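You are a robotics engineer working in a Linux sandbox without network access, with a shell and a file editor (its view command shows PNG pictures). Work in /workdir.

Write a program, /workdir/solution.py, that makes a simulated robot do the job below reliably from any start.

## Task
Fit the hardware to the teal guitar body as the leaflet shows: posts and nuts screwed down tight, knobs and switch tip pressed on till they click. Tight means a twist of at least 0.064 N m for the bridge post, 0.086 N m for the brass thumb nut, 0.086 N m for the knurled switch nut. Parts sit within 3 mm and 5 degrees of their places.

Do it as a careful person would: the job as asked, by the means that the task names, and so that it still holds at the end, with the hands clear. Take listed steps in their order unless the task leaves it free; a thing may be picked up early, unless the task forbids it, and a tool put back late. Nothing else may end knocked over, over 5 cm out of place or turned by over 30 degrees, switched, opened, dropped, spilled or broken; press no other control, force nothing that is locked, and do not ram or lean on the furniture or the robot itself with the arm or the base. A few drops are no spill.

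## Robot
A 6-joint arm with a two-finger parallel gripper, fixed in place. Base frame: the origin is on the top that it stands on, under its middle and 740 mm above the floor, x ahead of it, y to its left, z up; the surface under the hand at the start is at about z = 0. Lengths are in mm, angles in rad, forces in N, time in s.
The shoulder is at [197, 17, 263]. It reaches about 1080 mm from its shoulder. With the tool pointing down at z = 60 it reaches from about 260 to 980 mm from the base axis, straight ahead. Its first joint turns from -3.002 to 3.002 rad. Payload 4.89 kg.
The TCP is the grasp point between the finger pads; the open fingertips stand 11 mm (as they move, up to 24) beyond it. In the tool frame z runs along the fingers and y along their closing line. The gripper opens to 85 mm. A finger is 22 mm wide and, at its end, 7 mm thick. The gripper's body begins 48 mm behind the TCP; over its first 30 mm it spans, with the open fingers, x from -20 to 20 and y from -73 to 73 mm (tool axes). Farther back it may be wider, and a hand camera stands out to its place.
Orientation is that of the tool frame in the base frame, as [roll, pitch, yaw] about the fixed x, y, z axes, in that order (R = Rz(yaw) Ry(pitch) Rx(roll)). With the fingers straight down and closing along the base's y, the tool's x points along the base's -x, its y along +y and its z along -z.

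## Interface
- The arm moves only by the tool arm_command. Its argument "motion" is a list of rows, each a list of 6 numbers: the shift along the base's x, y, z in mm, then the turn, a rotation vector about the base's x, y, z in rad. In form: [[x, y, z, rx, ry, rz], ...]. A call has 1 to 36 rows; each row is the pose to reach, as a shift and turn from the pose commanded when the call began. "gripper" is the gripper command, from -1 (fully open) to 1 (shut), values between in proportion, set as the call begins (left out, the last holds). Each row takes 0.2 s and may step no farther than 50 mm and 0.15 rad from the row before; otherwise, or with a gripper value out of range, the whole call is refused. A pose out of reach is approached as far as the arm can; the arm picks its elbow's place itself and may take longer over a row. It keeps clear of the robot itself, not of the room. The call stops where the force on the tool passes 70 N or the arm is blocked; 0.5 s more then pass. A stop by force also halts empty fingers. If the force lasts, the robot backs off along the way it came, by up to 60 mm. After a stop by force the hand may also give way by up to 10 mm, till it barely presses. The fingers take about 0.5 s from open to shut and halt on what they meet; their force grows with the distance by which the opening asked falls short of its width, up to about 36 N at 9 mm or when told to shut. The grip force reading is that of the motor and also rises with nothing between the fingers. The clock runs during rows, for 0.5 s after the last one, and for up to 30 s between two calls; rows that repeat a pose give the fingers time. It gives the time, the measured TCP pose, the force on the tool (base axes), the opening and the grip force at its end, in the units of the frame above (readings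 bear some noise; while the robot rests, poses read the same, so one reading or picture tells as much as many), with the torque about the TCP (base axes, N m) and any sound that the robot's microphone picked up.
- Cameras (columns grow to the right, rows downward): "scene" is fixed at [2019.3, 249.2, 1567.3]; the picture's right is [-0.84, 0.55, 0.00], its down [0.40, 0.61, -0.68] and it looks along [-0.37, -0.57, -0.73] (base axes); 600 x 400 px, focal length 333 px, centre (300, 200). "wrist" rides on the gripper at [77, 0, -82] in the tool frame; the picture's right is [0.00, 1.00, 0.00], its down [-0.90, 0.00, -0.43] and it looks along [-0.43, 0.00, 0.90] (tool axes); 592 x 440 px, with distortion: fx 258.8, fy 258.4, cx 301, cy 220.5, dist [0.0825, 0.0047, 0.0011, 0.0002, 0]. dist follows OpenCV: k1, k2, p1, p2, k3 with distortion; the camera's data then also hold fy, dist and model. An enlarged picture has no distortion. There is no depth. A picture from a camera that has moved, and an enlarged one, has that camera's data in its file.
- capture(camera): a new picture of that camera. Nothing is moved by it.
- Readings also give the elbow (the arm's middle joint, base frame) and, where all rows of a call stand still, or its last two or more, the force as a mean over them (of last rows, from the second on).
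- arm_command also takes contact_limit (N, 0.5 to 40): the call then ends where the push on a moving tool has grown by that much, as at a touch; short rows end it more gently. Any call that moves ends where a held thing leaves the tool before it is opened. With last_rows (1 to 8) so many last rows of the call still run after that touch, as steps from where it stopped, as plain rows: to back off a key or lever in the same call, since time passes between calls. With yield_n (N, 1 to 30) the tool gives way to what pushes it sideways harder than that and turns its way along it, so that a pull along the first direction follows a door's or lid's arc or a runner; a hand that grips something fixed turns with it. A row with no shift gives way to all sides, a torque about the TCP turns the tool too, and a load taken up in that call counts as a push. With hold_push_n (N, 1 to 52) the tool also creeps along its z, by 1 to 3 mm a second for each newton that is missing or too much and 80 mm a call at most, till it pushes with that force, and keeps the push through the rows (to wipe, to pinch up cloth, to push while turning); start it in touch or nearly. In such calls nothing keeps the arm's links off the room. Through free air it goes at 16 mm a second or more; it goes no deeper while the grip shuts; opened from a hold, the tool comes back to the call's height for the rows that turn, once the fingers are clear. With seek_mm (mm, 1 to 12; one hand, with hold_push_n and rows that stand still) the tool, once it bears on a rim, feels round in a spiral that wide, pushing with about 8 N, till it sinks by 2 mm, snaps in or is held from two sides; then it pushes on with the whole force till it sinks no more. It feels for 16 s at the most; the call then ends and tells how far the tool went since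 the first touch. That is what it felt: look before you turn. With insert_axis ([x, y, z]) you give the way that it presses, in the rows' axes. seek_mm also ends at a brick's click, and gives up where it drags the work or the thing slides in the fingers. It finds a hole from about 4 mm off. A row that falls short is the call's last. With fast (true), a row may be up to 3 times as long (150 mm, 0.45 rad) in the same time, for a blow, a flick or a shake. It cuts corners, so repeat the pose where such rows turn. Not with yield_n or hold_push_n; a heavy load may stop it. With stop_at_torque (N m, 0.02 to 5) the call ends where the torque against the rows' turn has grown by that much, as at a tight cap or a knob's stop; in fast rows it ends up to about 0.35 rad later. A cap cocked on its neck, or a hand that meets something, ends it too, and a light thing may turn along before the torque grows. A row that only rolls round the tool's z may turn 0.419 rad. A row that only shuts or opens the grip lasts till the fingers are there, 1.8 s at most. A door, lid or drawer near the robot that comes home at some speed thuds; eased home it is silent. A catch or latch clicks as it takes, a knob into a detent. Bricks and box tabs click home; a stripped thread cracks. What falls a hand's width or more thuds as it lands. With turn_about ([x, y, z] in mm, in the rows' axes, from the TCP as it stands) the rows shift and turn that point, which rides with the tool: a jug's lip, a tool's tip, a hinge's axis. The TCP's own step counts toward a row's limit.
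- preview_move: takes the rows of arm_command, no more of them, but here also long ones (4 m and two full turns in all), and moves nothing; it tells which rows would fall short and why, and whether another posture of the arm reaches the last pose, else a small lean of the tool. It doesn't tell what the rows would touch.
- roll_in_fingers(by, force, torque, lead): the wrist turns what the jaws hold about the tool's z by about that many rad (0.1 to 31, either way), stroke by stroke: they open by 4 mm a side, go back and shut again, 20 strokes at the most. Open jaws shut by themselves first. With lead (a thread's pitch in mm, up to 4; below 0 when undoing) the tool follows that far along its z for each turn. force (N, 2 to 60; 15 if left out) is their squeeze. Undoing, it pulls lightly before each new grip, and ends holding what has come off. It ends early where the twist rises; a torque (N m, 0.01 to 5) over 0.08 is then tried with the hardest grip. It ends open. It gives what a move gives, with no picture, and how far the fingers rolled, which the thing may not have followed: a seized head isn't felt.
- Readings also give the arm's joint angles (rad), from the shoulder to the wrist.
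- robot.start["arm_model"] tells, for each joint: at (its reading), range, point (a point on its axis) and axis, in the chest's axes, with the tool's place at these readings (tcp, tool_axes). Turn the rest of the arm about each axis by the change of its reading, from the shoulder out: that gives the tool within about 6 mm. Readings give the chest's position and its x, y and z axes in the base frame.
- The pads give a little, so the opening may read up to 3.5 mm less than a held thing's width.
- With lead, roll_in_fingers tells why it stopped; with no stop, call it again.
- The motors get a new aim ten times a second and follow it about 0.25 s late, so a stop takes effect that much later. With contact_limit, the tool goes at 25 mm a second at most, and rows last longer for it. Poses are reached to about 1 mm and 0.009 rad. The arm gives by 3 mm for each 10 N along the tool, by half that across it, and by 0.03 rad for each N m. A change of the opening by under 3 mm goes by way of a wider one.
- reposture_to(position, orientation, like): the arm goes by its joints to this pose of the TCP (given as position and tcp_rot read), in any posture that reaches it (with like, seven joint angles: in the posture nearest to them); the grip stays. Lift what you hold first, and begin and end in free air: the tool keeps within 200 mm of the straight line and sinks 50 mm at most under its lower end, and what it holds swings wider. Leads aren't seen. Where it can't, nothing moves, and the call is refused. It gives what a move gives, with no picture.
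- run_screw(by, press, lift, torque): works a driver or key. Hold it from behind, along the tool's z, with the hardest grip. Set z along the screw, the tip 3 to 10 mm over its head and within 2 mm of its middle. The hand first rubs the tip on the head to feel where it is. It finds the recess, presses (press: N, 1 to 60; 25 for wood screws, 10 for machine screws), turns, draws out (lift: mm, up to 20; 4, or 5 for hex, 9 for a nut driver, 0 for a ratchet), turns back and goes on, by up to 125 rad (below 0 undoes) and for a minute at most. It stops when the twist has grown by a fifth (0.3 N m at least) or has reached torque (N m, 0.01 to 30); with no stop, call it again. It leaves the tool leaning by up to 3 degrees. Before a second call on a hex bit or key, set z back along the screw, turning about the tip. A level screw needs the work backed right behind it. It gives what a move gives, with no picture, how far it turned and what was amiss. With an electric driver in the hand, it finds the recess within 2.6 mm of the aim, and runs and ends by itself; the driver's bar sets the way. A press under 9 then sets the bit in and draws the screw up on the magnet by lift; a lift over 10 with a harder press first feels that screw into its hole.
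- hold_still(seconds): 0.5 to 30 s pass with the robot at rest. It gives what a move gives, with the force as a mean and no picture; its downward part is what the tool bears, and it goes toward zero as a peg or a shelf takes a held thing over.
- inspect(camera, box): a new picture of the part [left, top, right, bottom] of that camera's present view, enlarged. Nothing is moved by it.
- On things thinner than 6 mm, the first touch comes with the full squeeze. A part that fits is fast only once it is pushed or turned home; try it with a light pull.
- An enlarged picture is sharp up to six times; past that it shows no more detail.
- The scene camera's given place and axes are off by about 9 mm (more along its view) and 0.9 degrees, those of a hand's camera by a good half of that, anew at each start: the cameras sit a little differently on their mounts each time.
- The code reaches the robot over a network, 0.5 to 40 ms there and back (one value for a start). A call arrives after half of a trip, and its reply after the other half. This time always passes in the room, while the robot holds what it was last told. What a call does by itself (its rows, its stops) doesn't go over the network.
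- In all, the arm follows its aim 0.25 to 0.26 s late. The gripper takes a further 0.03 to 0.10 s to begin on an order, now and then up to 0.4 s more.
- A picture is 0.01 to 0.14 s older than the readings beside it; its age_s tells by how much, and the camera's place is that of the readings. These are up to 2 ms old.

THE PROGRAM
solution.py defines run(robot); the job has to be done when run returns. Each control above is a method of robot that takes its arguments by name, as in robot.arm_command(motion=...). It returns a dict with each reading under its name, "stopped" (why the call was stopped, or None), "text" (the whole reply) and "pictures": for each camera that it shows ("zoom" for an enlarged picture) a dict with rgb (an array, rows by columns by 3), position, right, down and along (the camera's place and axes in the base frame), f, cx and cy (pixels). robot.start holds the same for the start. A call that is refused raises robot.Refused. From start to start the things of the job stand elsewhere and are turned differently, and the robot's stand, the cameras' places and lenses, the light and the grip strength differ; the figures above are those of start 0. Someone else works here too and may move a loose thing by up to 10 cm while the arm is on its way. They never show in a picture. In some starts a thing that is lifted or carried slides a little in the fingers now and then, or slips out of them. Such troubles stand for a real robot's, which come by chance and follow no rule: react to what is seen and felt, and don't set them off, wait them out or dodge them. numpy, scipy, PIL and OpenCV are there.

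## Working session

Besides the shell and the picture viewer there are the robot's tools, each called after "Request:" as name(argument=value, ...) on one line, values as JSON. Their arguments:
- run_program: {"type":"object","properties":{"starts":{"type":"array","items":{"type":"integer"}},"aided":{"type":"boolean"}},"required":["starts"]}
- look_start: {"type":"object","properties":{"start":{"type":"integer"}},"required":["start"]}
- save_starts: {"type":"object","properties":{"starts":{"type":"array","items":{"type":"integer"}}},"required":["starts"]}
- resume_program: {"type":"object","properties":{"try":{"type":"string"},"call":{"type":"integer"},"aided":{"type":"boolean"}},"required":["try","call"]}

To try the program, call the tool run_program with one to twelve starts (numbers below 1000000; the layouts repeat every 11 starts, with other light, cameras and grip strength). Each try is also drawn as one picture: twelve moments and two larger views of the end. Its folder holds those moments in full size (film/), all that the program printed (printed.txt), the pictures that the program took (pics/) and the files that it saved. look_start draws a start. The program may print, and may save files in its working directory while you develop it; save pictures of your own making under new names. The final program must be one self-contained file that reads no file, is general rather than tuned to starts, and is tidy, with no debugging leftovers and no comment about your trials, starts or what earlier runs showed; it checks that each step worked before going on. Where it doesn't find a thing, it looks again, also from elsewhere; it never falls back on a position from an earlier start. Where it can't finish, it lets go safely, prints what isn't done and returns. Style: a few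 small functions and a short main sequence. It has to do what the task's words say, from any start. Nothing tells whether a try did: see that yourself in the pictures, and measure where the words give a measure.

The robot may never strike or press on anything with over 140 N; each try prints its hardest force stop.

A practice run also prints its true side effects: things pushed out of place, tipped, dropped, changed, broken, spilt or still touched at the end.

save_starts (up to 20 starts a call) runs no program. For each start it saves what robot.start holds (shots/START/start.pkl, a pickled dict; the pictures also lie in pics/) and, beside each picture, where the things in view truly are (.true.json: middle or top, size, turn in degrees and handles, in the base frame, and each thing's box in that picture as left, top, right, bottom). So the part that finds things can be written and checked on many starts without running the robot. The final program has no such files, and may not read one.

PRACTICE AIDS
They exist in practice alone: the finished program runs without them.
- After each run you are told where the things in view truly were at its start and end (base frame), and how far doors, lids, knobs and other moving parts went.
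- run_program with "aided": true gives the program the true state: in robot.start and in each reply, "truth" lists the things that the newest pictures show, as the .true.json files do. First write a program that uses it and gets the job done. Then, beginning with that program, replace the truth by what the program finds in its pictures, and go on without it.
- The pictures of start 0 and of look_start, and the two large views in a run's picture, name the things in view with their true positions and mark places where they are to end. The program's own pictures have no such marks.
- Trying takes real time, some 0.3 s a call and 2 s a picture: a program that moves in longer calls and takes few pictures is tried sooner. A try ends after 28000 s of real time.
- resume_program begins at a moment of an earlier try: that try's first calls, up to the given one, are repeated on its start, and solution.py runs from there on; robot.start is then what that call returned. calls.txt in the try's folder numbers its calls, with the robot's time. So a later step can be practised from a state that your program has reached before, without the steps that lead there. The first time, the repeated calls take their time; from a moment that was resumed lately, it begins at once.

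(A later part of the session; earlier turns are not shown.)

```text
...........................................................................................................................................................................................................................................................................................................................................................................................................................................................................................................................................................................................................................................................................................................................................................................................................................................................................................................................................................................................................................................................................................................................................................................................................................................................................................................................................................................................................................................................................................................................................................................................................................................................................................................................................................................................................................................................................................................................................................................................................................................................................................................................................................................................................................................................................................................................................................................................................................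........................................................................................................................................................................

start 171: the program ran to its end; ended at 907 s after 347 calls; force stops 0; side effects: none; picture: runs/029_start171/film.png
truly, at the start (base frame, mm): black pickup middle [451.0, -165.0, 11.0], turned 103.0 degrees; wide pickup ring middle [315.0, -178.0, 4.0], turned 80.0 degrees; slim white pickup middle [433.0, -105.0, 11.0], turned 81.0 degrees; slim pickup ring middle [313.0, -102.0, 4.0], turned 113.0 degrees; silver pickup middle [410.0, -11.0, 11.0], turned 101.0 degrees; wide pickup ring middle [293.0, -22.0, 4.0], turned 92.0 degrees; saddle bridge middle [387.0, -684.0, 6.0], turned 99.0 degrees; jack cup middle [367.0, -866.0, 13.0], turned 93.0 degrees; bridge post middle [233.0, -751.0, 19.0], turned 77.0 degrees; brass thumb nut middle [224.0, -792.0, 21.0], turned 77.0 degrees; brass thumb nut middle [214.0, -833.0, 21.0], turned 77.0 degrees; control knob middle [306.0, -791.0, 8.0], turned 88.0 degrees; control knob middle [309.0, -877.0, 8.0], turned 82.0 degrees; leaflet middle [5.0, -461.0, 133.0], turned 71.0 degrees; teal guitar body middle [312.0, -429.0, 35.0], turned 90.0 degrees
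truly, at the end (base frame, mm): black pickup middle [451.0, -165.0, 11.0], turned 103.0 degrees; wide pickup ring middle [315.0, -178.0, 4.0], turned 80.0 degrees; slim white pickup middle [433.0, -105.0, 11.0], turned 81.0 degrees; slim pickup ring middle [313.0, -102.0, 4.0], turned 113.0 degrees; silver pickup middle [410.0, -11.0, 11.0], turned 101.0 degrees; wide pickup ring middle [293.0, -22.0, 4.0], turned 92.0 degrees; saddle bridge middle [387.0, -684.0, 6.0], turned 99.0 degrees; tailpiece middle [309.0, -526.0, 52.0], turned -90.0 degrees; switch disc middle [174.0, -118.0, 21.0], turned 74.0 degrees; bridge post middle [272.0, -479.0, 47.0], turned 59.0 degrees; brass thumb nut middle [268.0, -525.0, 63.0], turned 131.0 degrees; control knob middle [314.0, -689.0, 8.0], turned 87.0 degrees; control knob middle [317.0, -742.0, 8.0], turned 92.0 degrees; control knob middle [306.0, -791.0, 8.0], turned 88.0 degrees; control knob middle [413.0, -566.0, 53.0], turned -1.0 degrees; knurled switch nut middle [188.0, -72.0, 16.0], turned 74.0 degrees
...........................................................................................................................................................................................................................................................................................................................................................................................................................................................................................................................................................................................................................................................................................................................................................................................................................................................................................................................................................................................................................................................................................................................................................................................................................................................................................................................................................................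........................................................................................................................................................................................................................................................................................................................................................................................................................................................................................................................................................................................................................................................................................................................................................................................................................................................................................................................................................................................................................................................................................................................................................................................................................

start 172: the program ran to its end; ended at 1132 s after 452 calls; force stops 0; side effects: none; picture: runs/029_start172/film.png
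truly, at the start (base frame, mm): black pickup middle [432.0, -172.0, 11.0], turned 93.0 degrees; wide pickup ring middle [304.0, -157.0, 4.0], turned 105.0 degrees; slim white pickup middle [421.0, -95.0, 11.0], turned 57.0 degrees; slim pickup ring middle [301.0, -89.0, 4.0], turned 85.0 degrees; silver pickup middle [446.0, 13.0, 11.0], turned 79.0 degrees; wide pickup ring middle [334.0, 6.0, 4.0], turned 104.0 degrees; saddle bridge middle [435.0, -683.0, 6.0], turned 89.0 degrees; tailpiece middle [393.0, -723.0, 6.0], turned 89.0 degrees; jack cup middle [443.0, -855.0, 13.0], turned 120.0 degrees; switch disc middle [182.0, -135.0, 21.0], turned 95.0 degrees; bridge post middle [206.0, -731.0, 19.0], turned 96.0 degrees; bridge post middle [202.0, -689.0, 19.0], turned 96.0 degrees; brass thumb nut middle [211.0, -772.0, 21.0], turned 96.0 degrees; control knob middle [340.0, -667.0, 8.0], turned 106.0 degrees; control knob middle [296.0, -739.0, 8.0], turned 79.0 degrees; control knob middle [289.0, -801.0, 8.0], turned 108.0 degrees
truly, at the end (base frame, mm): black pickup middle [432.0, -172.0, 11.0], turned 93.0 degrees; wide pickup ring middle [310.0, -430.0, 46.0], turned 90.0 degrees; slim white pickup middle [310.0, -375.0, 43.0], turned -90.0 degrees; slim pickup ring middle [310.0, -375.0, 46.0], turned 90.0 degrees; silver pickup middle [382.0, -399.0, 61.0], turned -42.0 degrees; wide pickup ring middle [334.0, 6.0, 4.0], turned 104.0 degrees; saddle bridge middle [435.0, -683.0, 6.0], turned 89.0 degrees; tailpiece middle [393.0, -723.0, 6.0], turned 89.0 degrees; jack cup middle [443.0, -855.0, 13.0], turned 120.0 degrees; switch disc middle [182.0, -135.0, 21.0], turned 95.0 degrees; control knob middle [340.0, -667.0, 8.0], turned 106.0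 degrees; control knob middle [296.0, -739.0, 8.0], turned 79.0 degrees; knurled switch nut middle [178.0, -87.0, 16.0], turned 95.0 degrees; teal guitar body middle [312.0, -429.0, 35.0], turned 90.0 degrees; leaflet middle [-4.0, -498.0, 133.0], turned 77.0 degrees
....................................................................................................................................................................................................................................................................................................................................................................................................................................................................................................................................................................................................................................................................................................................................................................................................................................................................................................................................................................................................................................................................................................................................................................................................................................................................................................................................................................................................................................................................................................................................................................................................................................................................................................................................................................................................................................................................................................................................................................................................................................................................................................................................................................................................................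...............................................................................................................................................................................................................................................................................................................................................................................

start 173: the program ran to its end; ended at 987 s after 771 calls; force stops 0; side effects: none; picture: runs/029_start173/film.png
truly, at the start (base frame, mm): black pickup middle [227.0, 377.0, 11.0], turned -164.0 degrees; slim white pickup middle [124.0, 388.0, 11.0], turned -154.0 degrees; silver pickup middle [42.0, 387.0, 11.0], turned -148.0 degrees; wide pickup ring middle [65.0, 268.0, 4.0], turned -142.0 degrees; saddle bridge middle [724.0, 394.0, 6.0], turned -173.0 degrees; tailpiece middle [790.0, 364.0, 6.0], turned 164.0 degrees; bridge post middle [793.0, 118.0, 19.0], turned 165.0 degrees; brass thumb nut middle [833.0, 107.0, 21.0], turned 165.0 degrees; brass thumb nut middle [874.0, 95.0, 21.0], turned 165.0 degrees; control knob middle [720.0, 285.0, 8.0], turned 170.0 degrees; leaflet middle [388.0, -63.0, 133.0], turned 162.0 degrees
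truly, at the end (base frame, mm): black pickup middle [226.0, 377.0, 11.0], turned -164.0 degrees; wide pickup ring middle [196.0, 267.0, 4.0], turned 172.0 degrees; slim white pickup middle [424.0, 259.0, 43.0], turned 180.0 degrees; slim pickup ring middle [140.0, 260.0, 4.0], turned -180.0 degrees; silver pickup middle [42.0, 387.0, 11.0], turned -148.0 degrees; wide pickup ring middle [65.0, 268.0, 4.0], turned -142.0 degrees; saddle bridge middle [724.0, 394.0, 6.0], turned -173.0 degrees; tailpiece middle [790.0, 364.0, 6.0], turned 164.0 degrees; switch disc middle [344.0, 180.0, 43.0], turned 100.0 degrees; control knob middle [720.0, 285.0, 8.0], turned 170.0 degrees; control knob middle [726.0, 218.0, 8.0], turned -178.0 degrees; control knob middle [798.0, 248.0, 8.0], turned 166.0 degrees; knurled switch nut middle [344.0, 180.0, 48.0], turned 167.0 degrees; switch tip middle [344.0, 179.0, 68.0], turned -165.0 degrees; teal guitar body middle [479.0, 262.0, 35.0], turned -180.0 degrees; leaflet middle [388.0, -63.0, 133.0], turned 162.0 degrees
............................................................................................................................................................................................................................................................................................................................................................................................................................................................................................................................................................................................................................................................................................................................................................................................................................................................................................................................................................................................................................................................................................................................................................................................................................................................................................................................................................................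.......................................................................................................................................................................................................................................................................................................................................................................................................................................................................................................................................................................................................................................................................................................................................................................................................................................................................................................................................................................................................................................................................................................................................................................................................................

start 174: the program ran to its end; ended at 1837 s after 904 calls; force stops 1, the hardest at 70 N; side effects: none; picture: runs/029_start174/film.png
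truly, at the start (base frame, mm): black pickup middle [418.0, -177.0, 11.0], turned 80.0 degrees; wide pickup ring middle [310.0, -162.0, 4.0], turned 90.0 degrees; slim white pickup middle [455.0, -79.0, 11.0], turned 75.0 degrees; slim pickup ring middle [343.0, -100.0, 4.0], turned 87.0 degrees; silver pickup middle [411.0, -20.0, 11.0], turned 97.0 degrees; wide pickup ring middle [310.0, -18.0, 4.0], turned 90.0 degrees; saddle bridge middle [443.0, -684.0, 6.0], turned 79.0 degrees; tailpiece middle [424.0, -734.0, 6.0], turned 92.0 degrees; control knob middle [323.0, -689.0, 8.0], turned 66.0 degrees; teal guitar body middle [312.0, -429.0, 35.0], turned 90.0 degrees; switch parts holder middle [201.0, -67.0, 12.0], turned 108.0 degrees
truly, at the end (base frame, mm): black pickup middle [418.0, -177.0, 11.0], turned 80.0 degrees; wide pickup ring middle [310.0, -162.0, 4.0], turned 90.0 degrees; slim white pickup middle [310.0, -375.0, 43.0], turned 90.0 degrees; slim pickup ring middle [310.0, -374.0, 46.0], turned 90.0 degrees; silver pickup middle [411.0, -20.0, 11.0], turned 97.0 degrees; wide pickup ring middle [310.0, -18.0, 4.0], turned 90.0 degrees; saddle bridge middle [443.0, -683.0, 6.0], turned 78.0 degrees; tailpiece middle [423.0, -734.0, 6.0], turned 92.0 degrees; jack cup middle [385.0, -708.0, 13.0], turned -137.0 degrees; switch disc middle [215.0, -107.0, 21.0], turned 108.0 degrees; control knob middle [323.0, -689.0, 8.0], turned 66.0 degrees; control knob middle [297.0, -736.0, 8.0], turned 99.0 degrees; control knob middle [414.0, -566.0, 54.0], turned 115.0 degrees; knurled switch nut middle [199.0, -61.0, 16.0], turned 108.0 degrees; switch tip middle [230.0, -294.0, 68.0], turned -22.0 degrees; teal guitar body middle [312.0, -429.0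, 35.0], turned 90.0 degrees
...................................................................................................................................................................................................................................................................................................................................................................................................................................................................................................................................................................................................................................................................................................................................................................................................................................................................................................................................................................................................................................................................................................................................................................................................................................................................................................................................................................................................................................................................................................................................................................................................................................................................................................................................................................................................................................................................................................................................................................................................................................................................................................................................................................................................................................................................................................................................................................................................................................................................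................................................................................................................................
```

```bash
cd /workdir; cat > ov3.sh <<'E'
# ov3.sh RUN starts... : recovery overview
r=$1; shift
for s in "$@"; do echo "######## $s"; grep -h 'SET\|=====\|TRUTH\|trying again\|FAILED\|Stopped\|STUCK$\|SLID\|PRESS\|relocate\|DONE\|set down\|Traceback\|Error\|  hunt\|survey\|missing' runs/${r}_start$s/printed.txt | awk '/  hunt /{if(!h)print; h=1; next}{h=0; print}' | grep -v 'dropped on purpose\|^survey' | cut -c1-170; done
E
bash ov3.sh 029 163 164 165 166 167 171 172 173
```

```text
######## 163
SET [9, 10, 12, 13]
===== silver pickup (50, 0) 76.5
  missing []
  hunt [21, 22, 23, 24] [424.61 -97.06  11.15] body [ 383. -115.] lean 180 bottom 0.1 1.05
  TRUTH {((425.0, -96.0, 11.0), 180, -126.0)} hunt at [ 427.59 -145.33   54.69] 245.9 cpu 155
  set down [-0.27  0.12 -0.96] 1.78 hand [0.  1.2 0. ]
silver pickup: it had to be stood up first, trying again
  hunt [27, 28, 29, 30] [ 388.8  -319.47   61.76] body [160. -79.] lean 90 bottom 42.8 1.08
  TRUTH {((389.0, -320.0, 61.0), 90, 21.0)} hunt at [ 389.42 -319.58   60.06] 329.6 cpu 155
  set down [-0.07 -0.46  1.44] 0.6 hand [ 0.   1.2 -0. ]
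silver pickup: it had to be stood up first, trying again
  hunt [33, 34, 35, 36] [ 389.03 -320.23   53.23] body [160. -79.] lean 0 bottom 42.2 1.2
  TRUTH {((389.0, -320.0, 53.0), 0, 180.0)} hunt at [ 389.58 -320.     54.45] 412.1 cpu 158
  DONE silver pickup 476.1
===== slim white pickup (105, 0) 476.1
slim white pickup: it is not where it was expected, trying again
  hunt [44, 45, 46, 47] [468.44 -60.35  11.41] body [ 419. -159.] lean 0 bottom 0.4 1.45
  TRUTH {((468.0, -60.0, 11.0), 0, 29.0)} hunt at [454.83 -79.32  11.  ] 512.4 cpu 138
  hunt [51, 52, 53, 54] [ 297.89 -375.07   49.19] body [105.  12.] lean 10 bottom 32.1 1.55
  TRUTH {((298.0, -375.0, 49.0), 11, 90.0)} hunt at [ 293.5  -375.11   60.51] 600.1 cpu 139
  DONE slim white pickup 671.4
===== wide pickup ring (50, 0) 671.4
  hunt [64, 65, 66, 67] [ 343.04 -409.08   53.26] body [ 70. -33.] lean 12 bottom 41.8 1.67
  TRUTH {((343.0, -409.0, 54.0), 13, 87.0)} hunt at [ 344.88 -410.69   68.8 ] 721.1 cpu 105
  SLID [-0.31 -0.    0.44  0.    0.   -0.  ] 0.73
  DONE wide pickup ring 796.2
===== slim pickup ring (105, 0) 796.2
  hunt [77, 78, 79, 80] [ 326.66 -303.44   45.38] body [176. -17.] lean 0 bottom 41.9 1.68
  TRUTH {((327.0, -303.0, 46.0), 0, 90.0)} hunt at [ 326.53 -303.39   53.9 ] 850.7 cpu 96
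  DONE slim pickup ring 915.3
######## 164
SET [9, 10, 12, 13]
===== silver pickup (50, 0) 75.3
  missing []
  hunt [17, 18, 19, 20] [467.56 -27.16  18.14] body [ 453. -157.] lean 90 bottom -0.9 0.96
  TRUTH {((467.0, -28.0, 19.0), 90, 75.0)} hunt at [466.83 -52.59  56.91] 185.2 cpu 152
  set down [-0.09 -0.4  -0.95] 2.12 hand [-0.   1.2  0. ]
silver pickup: it had to be stood up first, trying again
  hunt [23, 24, 25, 26] [ 390.28 -320.46   53.22] body [160. -80.] lean 180 bottom 42.2 1.0
  TRUTH {((391.0, -320.0, 53.0), 180, -180.0)} hunt at [ 390.32 -320.36   52.23] 267.3 cpu 154
  set down [0.71 0.42 1.25] 0.3 hand [-0.   1.2  0. ]
silver pickup: it had to be stood up first, trying again
  hunt [29, 30, 31, 32] [ 387.2  -319.03   61.59] body [161. -77.] lean 90 bottom 42.6 1.15
  TRUTH {((388.0, -320.0, 61.0), 90, 20.0)} hunt at [ 391.16 -319.59   62.39] 354.3 cpu 156
  set down [0.01 0.   1.45] 1.0 hand [-0.   1.2 -0. ]
silver pickup: it had to be stood up first, trying again
  hunt [35, 36, 37, 38] [ 375.4  -319.96   53.28] body [160. -65.] lean 0 bottom 42.3 1.29
  TRUTH {((376.0, -320.0, 53.0), 0, -180.0)} hunt at [ 390.38 -319.95   54.65] 433.6 cpu 154
  DONE silver pickup 508.5
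===== slim white pickup (105, 0) 508.5
  hunt [48, 49, 50, 51] [451.54 -81.35   8.59] body [ 399. -141.] lean 90 bottom -0.4 1.52
  TRUTH {((452.0, -81.0, 9.0), 90, 105.0)} hunt at [450.56 -76.66  52.99] 560.7 cpu 138
  set down [ 0.11 -0.48 -0.12] 3.85 hand [-0.   1.2 -0. ]
slim white pickup: it had to be stood up first, trying again
  hunt [54, 55, 56, 57] [ 391.26 -320.57   53.33] body [160. -81.] lean 0 bottom 42.3 1.55
  TRUTH {((391.0, -321.0, 53.0), 0, 0.0)} hunt at [ 390.67 -320.67   53.02] 647.4 cpu 135
  DONE slim white pickup 710.4
===== wide pickup ring (50, 0) 710.4
  hunt [67, 68, 69, 70] [360.09 -62.96   6.91] body [417. -50.] lean 0 bottom 3.4 1.28
  TRUTH {((360.0, -63.0, 7.0), 7, 80.0)} hunt at [363.8  -57.95  42.21] 757.7 cpu 102
  SLID [-0.34 -0.02 -0.36  0.    0.   -0.  ] 0.5
  DONE wide pickup ring 835.4
===== slim pickup ring (105, 0) 835.4
  hunt [80, 81, 82, 83] [ 352.12 -238.6    45.33] body [242. -42.] lean 0 bottom 41.8 1.52
  TRUTH {((352.0, -239.0, 46.0), 0, 81.0)} hunt at [ 352.23 -238.91   53.1 ] 883.8 cpu 91
  SLID [-0.54 -0.    0.97  0.   -0.   -0.  ] 0.7
  DONE slim pickup ring 957.8
######## 165
SET [0, 2, 3, 16]
===== bridge post (0, 37) 76.1
  missing []
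  hunt [21, 22, 23, 24] [ 255.71 -479.59   57.14] body [ 0. 54.] lean 0 bottom 42.1 1.23
  TRUTH {((256.0, -480.0, 57.0), 0, 101.0)} hunt at [ 255.36 -479.48   66.4 ] 226.8 cpu 83
  DONE bridge post 387.8
===== tailpiece (-46, 0) 387.8
tailpiece: it is not where it was expected, trying again
  hunt [31, 32, 33, 34] [ 340.02 -760.56    6.17] body [-281.  -31.] lean 0 bottom 0.2 1.62
  TRUTH {((340.0, -761.0, 6.0), 0, 71.0)} hunt at [ 397.45 -753.32    6.  ] 424.6 cpu 78
  hunt [38, 39, 40, 41] [ 305.62 -584.74   47.58] body [-105.    4.] lean 0 bottom 41.6 1.68
  TRUTH {((306.0, -585.0, 48.0), 0, 85.0)} hunt at [ 305.86 -584.39   55.87] 507.8 cpu 77
  DONE tailpiece 573.2
===== brass thumb nut (-46, 41) 573.2
  hunt [51, 52, 53, 54] [ 237.93 -602.77   46.64] body [-124.   71.] lean 0 bottom 41.6 1.21
  TRUTH {((238.0, -602.0, 47.0), 0, 104.0)} hunt at [ 237.88 -602.19   54.4 ] 616.9 cpu 22
  DONE brass thumb nut 813.5
===== control knob (-86, -104) 813.5
  hunt [63, 64, 65, 66] [ 442.62 -585.53   50.24] body [-105. -134.] lean 0 bottom 42.2 1.32
  TRUTH {((443.0, -586.0, 50.0), 0, 18.0)} hunt at [ 433.43 -585.97   79.46] 868.3 cpu 32
  DONE control knob 936.5
######## 166
SET [9, 10, 12, 13]
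===== silver pickup (50, 0) 75.4
  missing []
  hunt [17, 18, 19, 20] [ 310.61 -429.18   48.24] body [51. -1.] lean 17 bottom 32.3 1.41
  TRUTH {((311.0, -429.0, 48.0), 17, 90.0)} hunt at [ 309.57 -410.58   68.51] 193.0 cpu 153
  DONE silver pickup 256.3
===== slim white pickup (105, 0) 256.3
  hunt [30, 31, 32, 33] [ 400.51 -257.25   53.06] body [222. -91.] lean 0 bottom 42.1 1.35
  TRUTH {((400.0, -257.0, 53.0), 0, 90.0)} hunt at [ 401.74 -252.36   68.99] 311.0 cpu 138
  DONE slim white pickup 378.7
===== wide pickup ring (50, 0) 378.7
  hunt [43, 44, 45, 46] [ 378.79 -128.83    3.74] body [350. -70.] lean 0 bottom 0.2 1.87
  TRUTH {((379.0, -129.0, 4.0), 0, 109.0)} hunt at [ 376.77 -129.2    41.06] 430.8 cpu 108
  DONE wide pickup ring 503.0
===== slim pickup ring (105, 0) 503.0
  hunt [56, 57, 58, 59] [ 338.63 -350.39   45.  ] body [129. -28.] lean 0 bottom 41.5 1.69
  TRUTH {((339.0, -350.0, 46.0), 0, 91.0)} hunt at [ 340.05 -355.02   66.7 ] 555.6 cpu 101
  SLID [-0.77  0.02  0.97 -0.    0.   -0.  ] 0.7
  DONE slim pickup ring 627.9
######## 167
SET [9, 10, 12, 13]
===== silver pickup (50, 0) 75.4
  missing []
  hunt [17, 18, 19, 20] [ 310.04 -423.08   49.21] body [57.  0.] lean 21 bottom 32.2 1.4
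  TRUTH {((310.0, -423.0, 49.0), 22, 90.0)} hunt at [ 308.81 -425.27   66.57] 200.6 cpu 152
  DONE silver pickup 264.2
===== slim white pickup (105, 0) 264.2
  hunt [30, 31, 32, 33] [ 396.95 -233.2     9.57] body [247. -86.] lean 90 bottom 0.6 1.08
  TRUTH {((396.0, -233.0, 9.0), 90, 147.0)} hunt at [ 383.48 -271.58   68.19] 314.3 cpu 138
slim white pickup: it slipped out of the fingers, trying again
  hunt [36, 37, 38, 39] [ 359.67 -204.83    9.5 ] body [275. -49.] lean 90 bottom 0.5 1.27
  TRUTH {((360.0, -205.0, 9.0), 90, -82.0)} hunt at [ 409.05 -262.37   65.58] 387.1 cpu 138
  set down [0.76 0.24 3.39] 0.8 hand [-0.   1.2 -0. ]
slim white pickup: it had to be stood up first, trying again
  hunt [42, 43, 44, 45] [ 388.28 -318.7    52.68] body [161. -78.] lean 0 bottom 41.7 1.2
  TRUTH {((388.0, -319.0, 53.0), 0, -177.0)} hunt at [ 391.23 -319.55   56.55] 477.3 cpu 139
  DONE slim white pickup 551.8
===== wide pickup ring (50, 0) 551.8
  hunt [55, 56, 57, 58] [ 338.57 -277.42   45.37] body [202. -28.] lean 0 bottom 41.9 1.69
  TRUTH {((338.0, -278.0, 46.0), 0, 93.0)} hunt at [ 338.19 -277.86   55.7 ] 600.9 cpu 105
  SLID [-0.35  0.    0.72 -0.    0.    0.  ] 0.91
  DONE wide pickup ring 672.2
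===== slim pickup ring (105, 0) 672.2
  hunt [68, 69, 70, 71] [ 328.49 -105.75    3.29] body [374. -18.] lean 0 bottom -0.2 1.82
  TRUTH {((328.0, -106.0, 4.0), 0, 107.0)} hunt at [ 328.32 -106.36   41.8 ] 721.6 cpu 98
  DONE slim pickup ring 795.2
######## 171
SET [0, 2, 3, 16]
===== bridge post (0, 37) 76.1
  missing []
  hunt [21, 22, 23, 24] [ 257.49 -536.64   57.23] body [-57.  53.] lean 0 bottom 42.2 1.18
  TRUTH {((258.0, -536.0, 57.0), 0, 78.0)} hunt at [ 257.28 -536.62   87.5 ] 229.9 cpu 84
  DONE bridge post 390.8
===== tailpiece (-46, 0) 390.8
  hunt [33, 34, 35, 36] [ 295.73 -525.59   62.62] body [-46.  14.] lean 18 bottom 41.6 1.41
  TRUTH {((296.0, -526.0, 63.0), 17, 91.0)} hunt at [ 292.13 -530.97   87.13] 441.5 cpu 77
  DONE tailpiece 516.9
===== brass thumb nut (-46, 41) 516.9
  hunt [46, 47, 48, 49] [ 249.45 -628.34    4.64] body [-149.   60.] lean 0 bottom -0.4 1.26
  TRUTH {((250.0, -628.0, 5.0), 0, 72.0)} hunt at [ 249.28 -628.21   54.8 ] 568.0 cpu 23
  DONE brass thumb nut 785.4
===== control knob (-86, -104) 785.4
  hunt [61, 62, 63, 64] [ 410.64 -645.95    8.49] body [-166. -102.] lean 0 bottom 0.5 1.33
  TRUTH {((411.0, -646.0, 8.0), 0, -60.0)} hunt at [ 376.23 -675.36   66.12] 835.4 cpu 31
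  DONE control knob 903.1
######## 172
SET [9, 10, 12, 13]
===== silver pickup (50, 0) 77.5
  missing []
  hunt [18, 19, 20, 21] [ 491.12 -327.54   10.51] body [ 152. -181.] lean 180 bottom -0.5 1.32
  TRUTH {((491.0, -328.0, 11.0), 180, -5.0)} hunt at [ 444.96 -249.38   68.73] 204.9 cpu 152
  set down [ 0.02 -0.23  0.96] 1.2 hand [0.  1.2 0. ]
silver pickup: it had to be stood up first, trying again
  hunt [24, 25, 26, 27] [ 390.31 -319.87   61.87] body [160. -81.] lean 90 bottom 42.9 0.94
  TRUTH {((390.0, -320.0, 61.0), 90, -159.0)} hunt at [ 389.72 -319.94   61.96] 293.9 cpu 154
  missing ['silver pickup']
  hunt [36, 37, 38, 39] [ 390.87 -319.87   61.84] body [160. -81.] lean 90 bottom 42.8 0.94
  TRUTH {((390.0, -320.0, 61.0), 90, -159.0)} hunt at [ 389.72 -319.94   61.96] 455.9 cpu 155
  hunt [40, 41, 42, 43] [ 423.31 -333.99   29.96] body [ 146. -114.] lean 110 bottom 4.3 0.45
  TRUTH {((390.0, -320.0, 61.0), 90, -159.0)} hunt at [ 529.55 -313.9    61.96] 504.1 cpu 152
  hunt [44, 45, 46, 47] [ 433.98 -204.83   26.94] body [ 275. -125.] lean 90 bottom 6.0 0.31
  TRUTH {((390.0, -320.0, 61.0), 90, -159.0)} hunt at [ 454.4  -195.82   61.96] 553.2 cpu 154
  hunt [48, 49, 50, 51] [ 304.19 -255.39   43.51] body [225.   5.] lean 180 bottom 32.5 0.65
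  TRUTH {((390.0, -320.0, 61.0), 90, -159.0)} hunt at [ 314.57 -201.86   61.96] 601.1 cpu 149
  hunt [52, 53, 54, 55] [ 308.24 -402.1    53.1 ] body [78.  2.] lean 118 bottom 31.2 0.69
  TRUTH {((390.0, -320.0, 61.0), 90, -159.0)} hunt at [ 249.89 -325.98   61.96] 649.3 cpu 147
  hunt [56, 57, 58, 59] [ 312.88 -483.37   57.81] body [-3. -3.] lean 90 bottom 38.8 0.69
  TRUTH {((390.0, -320.0, 61.0), 90, -159.0)} hunt at [ 325.04 -444.06   61.96] 697.6 cpu 146
  hunt [60, 61, 62, 63] [ 427.66 -513.57   58.52] body [ -34. -117.] lean 76 bottom 30.4 0.57
  TRUTH {((390.0, -320.0, 61.0), 90, -159.0)} hunt at [ 464.87 -438.01   61.96] 747.1 cpu 147
FAILED the silver pickup was not found
  DONE silver pickup 747.1
===== slim white pickup (105, 0) 747.1
  hunt [67, 68, 69, 70] [ 333.79 -329.8    53.42] body [150. -24.] lean 0 bottom 42.4 1.52
  TRUTH {((334.0, -330.0, 53.0), 0, -63.0)} hunt at [ 334.14 -330.28   61.  ] 824.5 cpu 130
  DONE slim white pickup 887.5
===== wide pickup ring (50, 0) 887.5
  hunt [80, 81, 82, 83] [ 304.07 -157.48    3.6 ] body [323.   5.] lean 0 bottom 0.1 1.86
  TRUTH {((304.0, -157.0, 4.0), 0, 102.0)} hunt at [ 304.52 -157.79   41.3 ] 933.8 cpu 102
  DONE wide pickup ring 1004.6
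===== slim pickup ring (105, 0) 1004.6
  hunt [93, 94, 95, 96] [ 350.97 -281.13   45.37] body [199. -41.] lean 0 bottom 41.9 1.85
  TRUTH {((351.0, -281.0, 46.0), 0, 88.0)} hunt at [ 350.9  -280.45   53.1 ] 1055.0 cpu 94
  DONE slim pickup ring 1120.9
######## 173
SET [7, 8, 15, 10]
===== switch disc (186, 80) 75.5
  missing []
  hunt [21, 22, 23, 24] [218.28 204.6    7.73] body [312.  56.] lean 25 bottom -0.2 1.91
  TRUTH {((218.0, 205.0, 8.0), 26, -173.0)} hunt at [206.79 185.63  44.2 ] 229.8 cpu 8
switch disc: the fingers did not close on it, trying again
  hunt [27, 28, 29, 30] [228.1  208.49   1.53] body [302.  52.] lean 0 bottom 0.5 1.94
  TRUTH {((228.0, 208.0, 1.0), 180, 25.0)} hunt at [218.18 204.34   7.73] 284.1 cpu 8
switch disc: it slipped out of the fingers, trying again
  hunt [34, 35, 36, 37] [228.55 207.05   1.2 ] body [301.  53.] lean 0 bottom 0.2 1.91
  TRUTH {((228.0, 207.0, 1.0), 180, 22.0)} hunt at [225.27 207.24   6.74] 333.8 cpu 8
  DONE switch disc 378.0
===== switch nut (186, 80) 378.0
  hunt [47, 48, 49, 50] [172.57 192.22  15.63] body [357.  68.] lean 0 bottom 11.6 1.34
  TRUTH {((173.0, 192.0, 16.0), 0, -174.0)} hunt at [172.59 192.07  42.19] 423.6 cpu 22
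  DONE switch nut 643.9
===== slim white pickup (105, 0) 643.9
  hunt [62, 63, 64, 65] [280.01 384.5   11.08] body [ 249. -124.] lean 0 bottom 0.1 0.93
  TRUTH {((280.0, 383.0, 11.0), 0, 101.0)} hunt at [266.19 362.35  67.67] 695.2 cpu 140
  missing []
  DONE slim white pickup 867.6
===== switch tip (186, 80) 867.6
  hunt [83, 84, 85, 86] [171.93 216.35   9.25] body [358.  43.] lean 0 bottom 0.8 1.52
  TRUTH {((172.0, 216.0, 9.0), 0, -172.0)} hunt at [172.69 216.21  46.38] 921.0 cpu 25
  DONE switch tip 983.0
```

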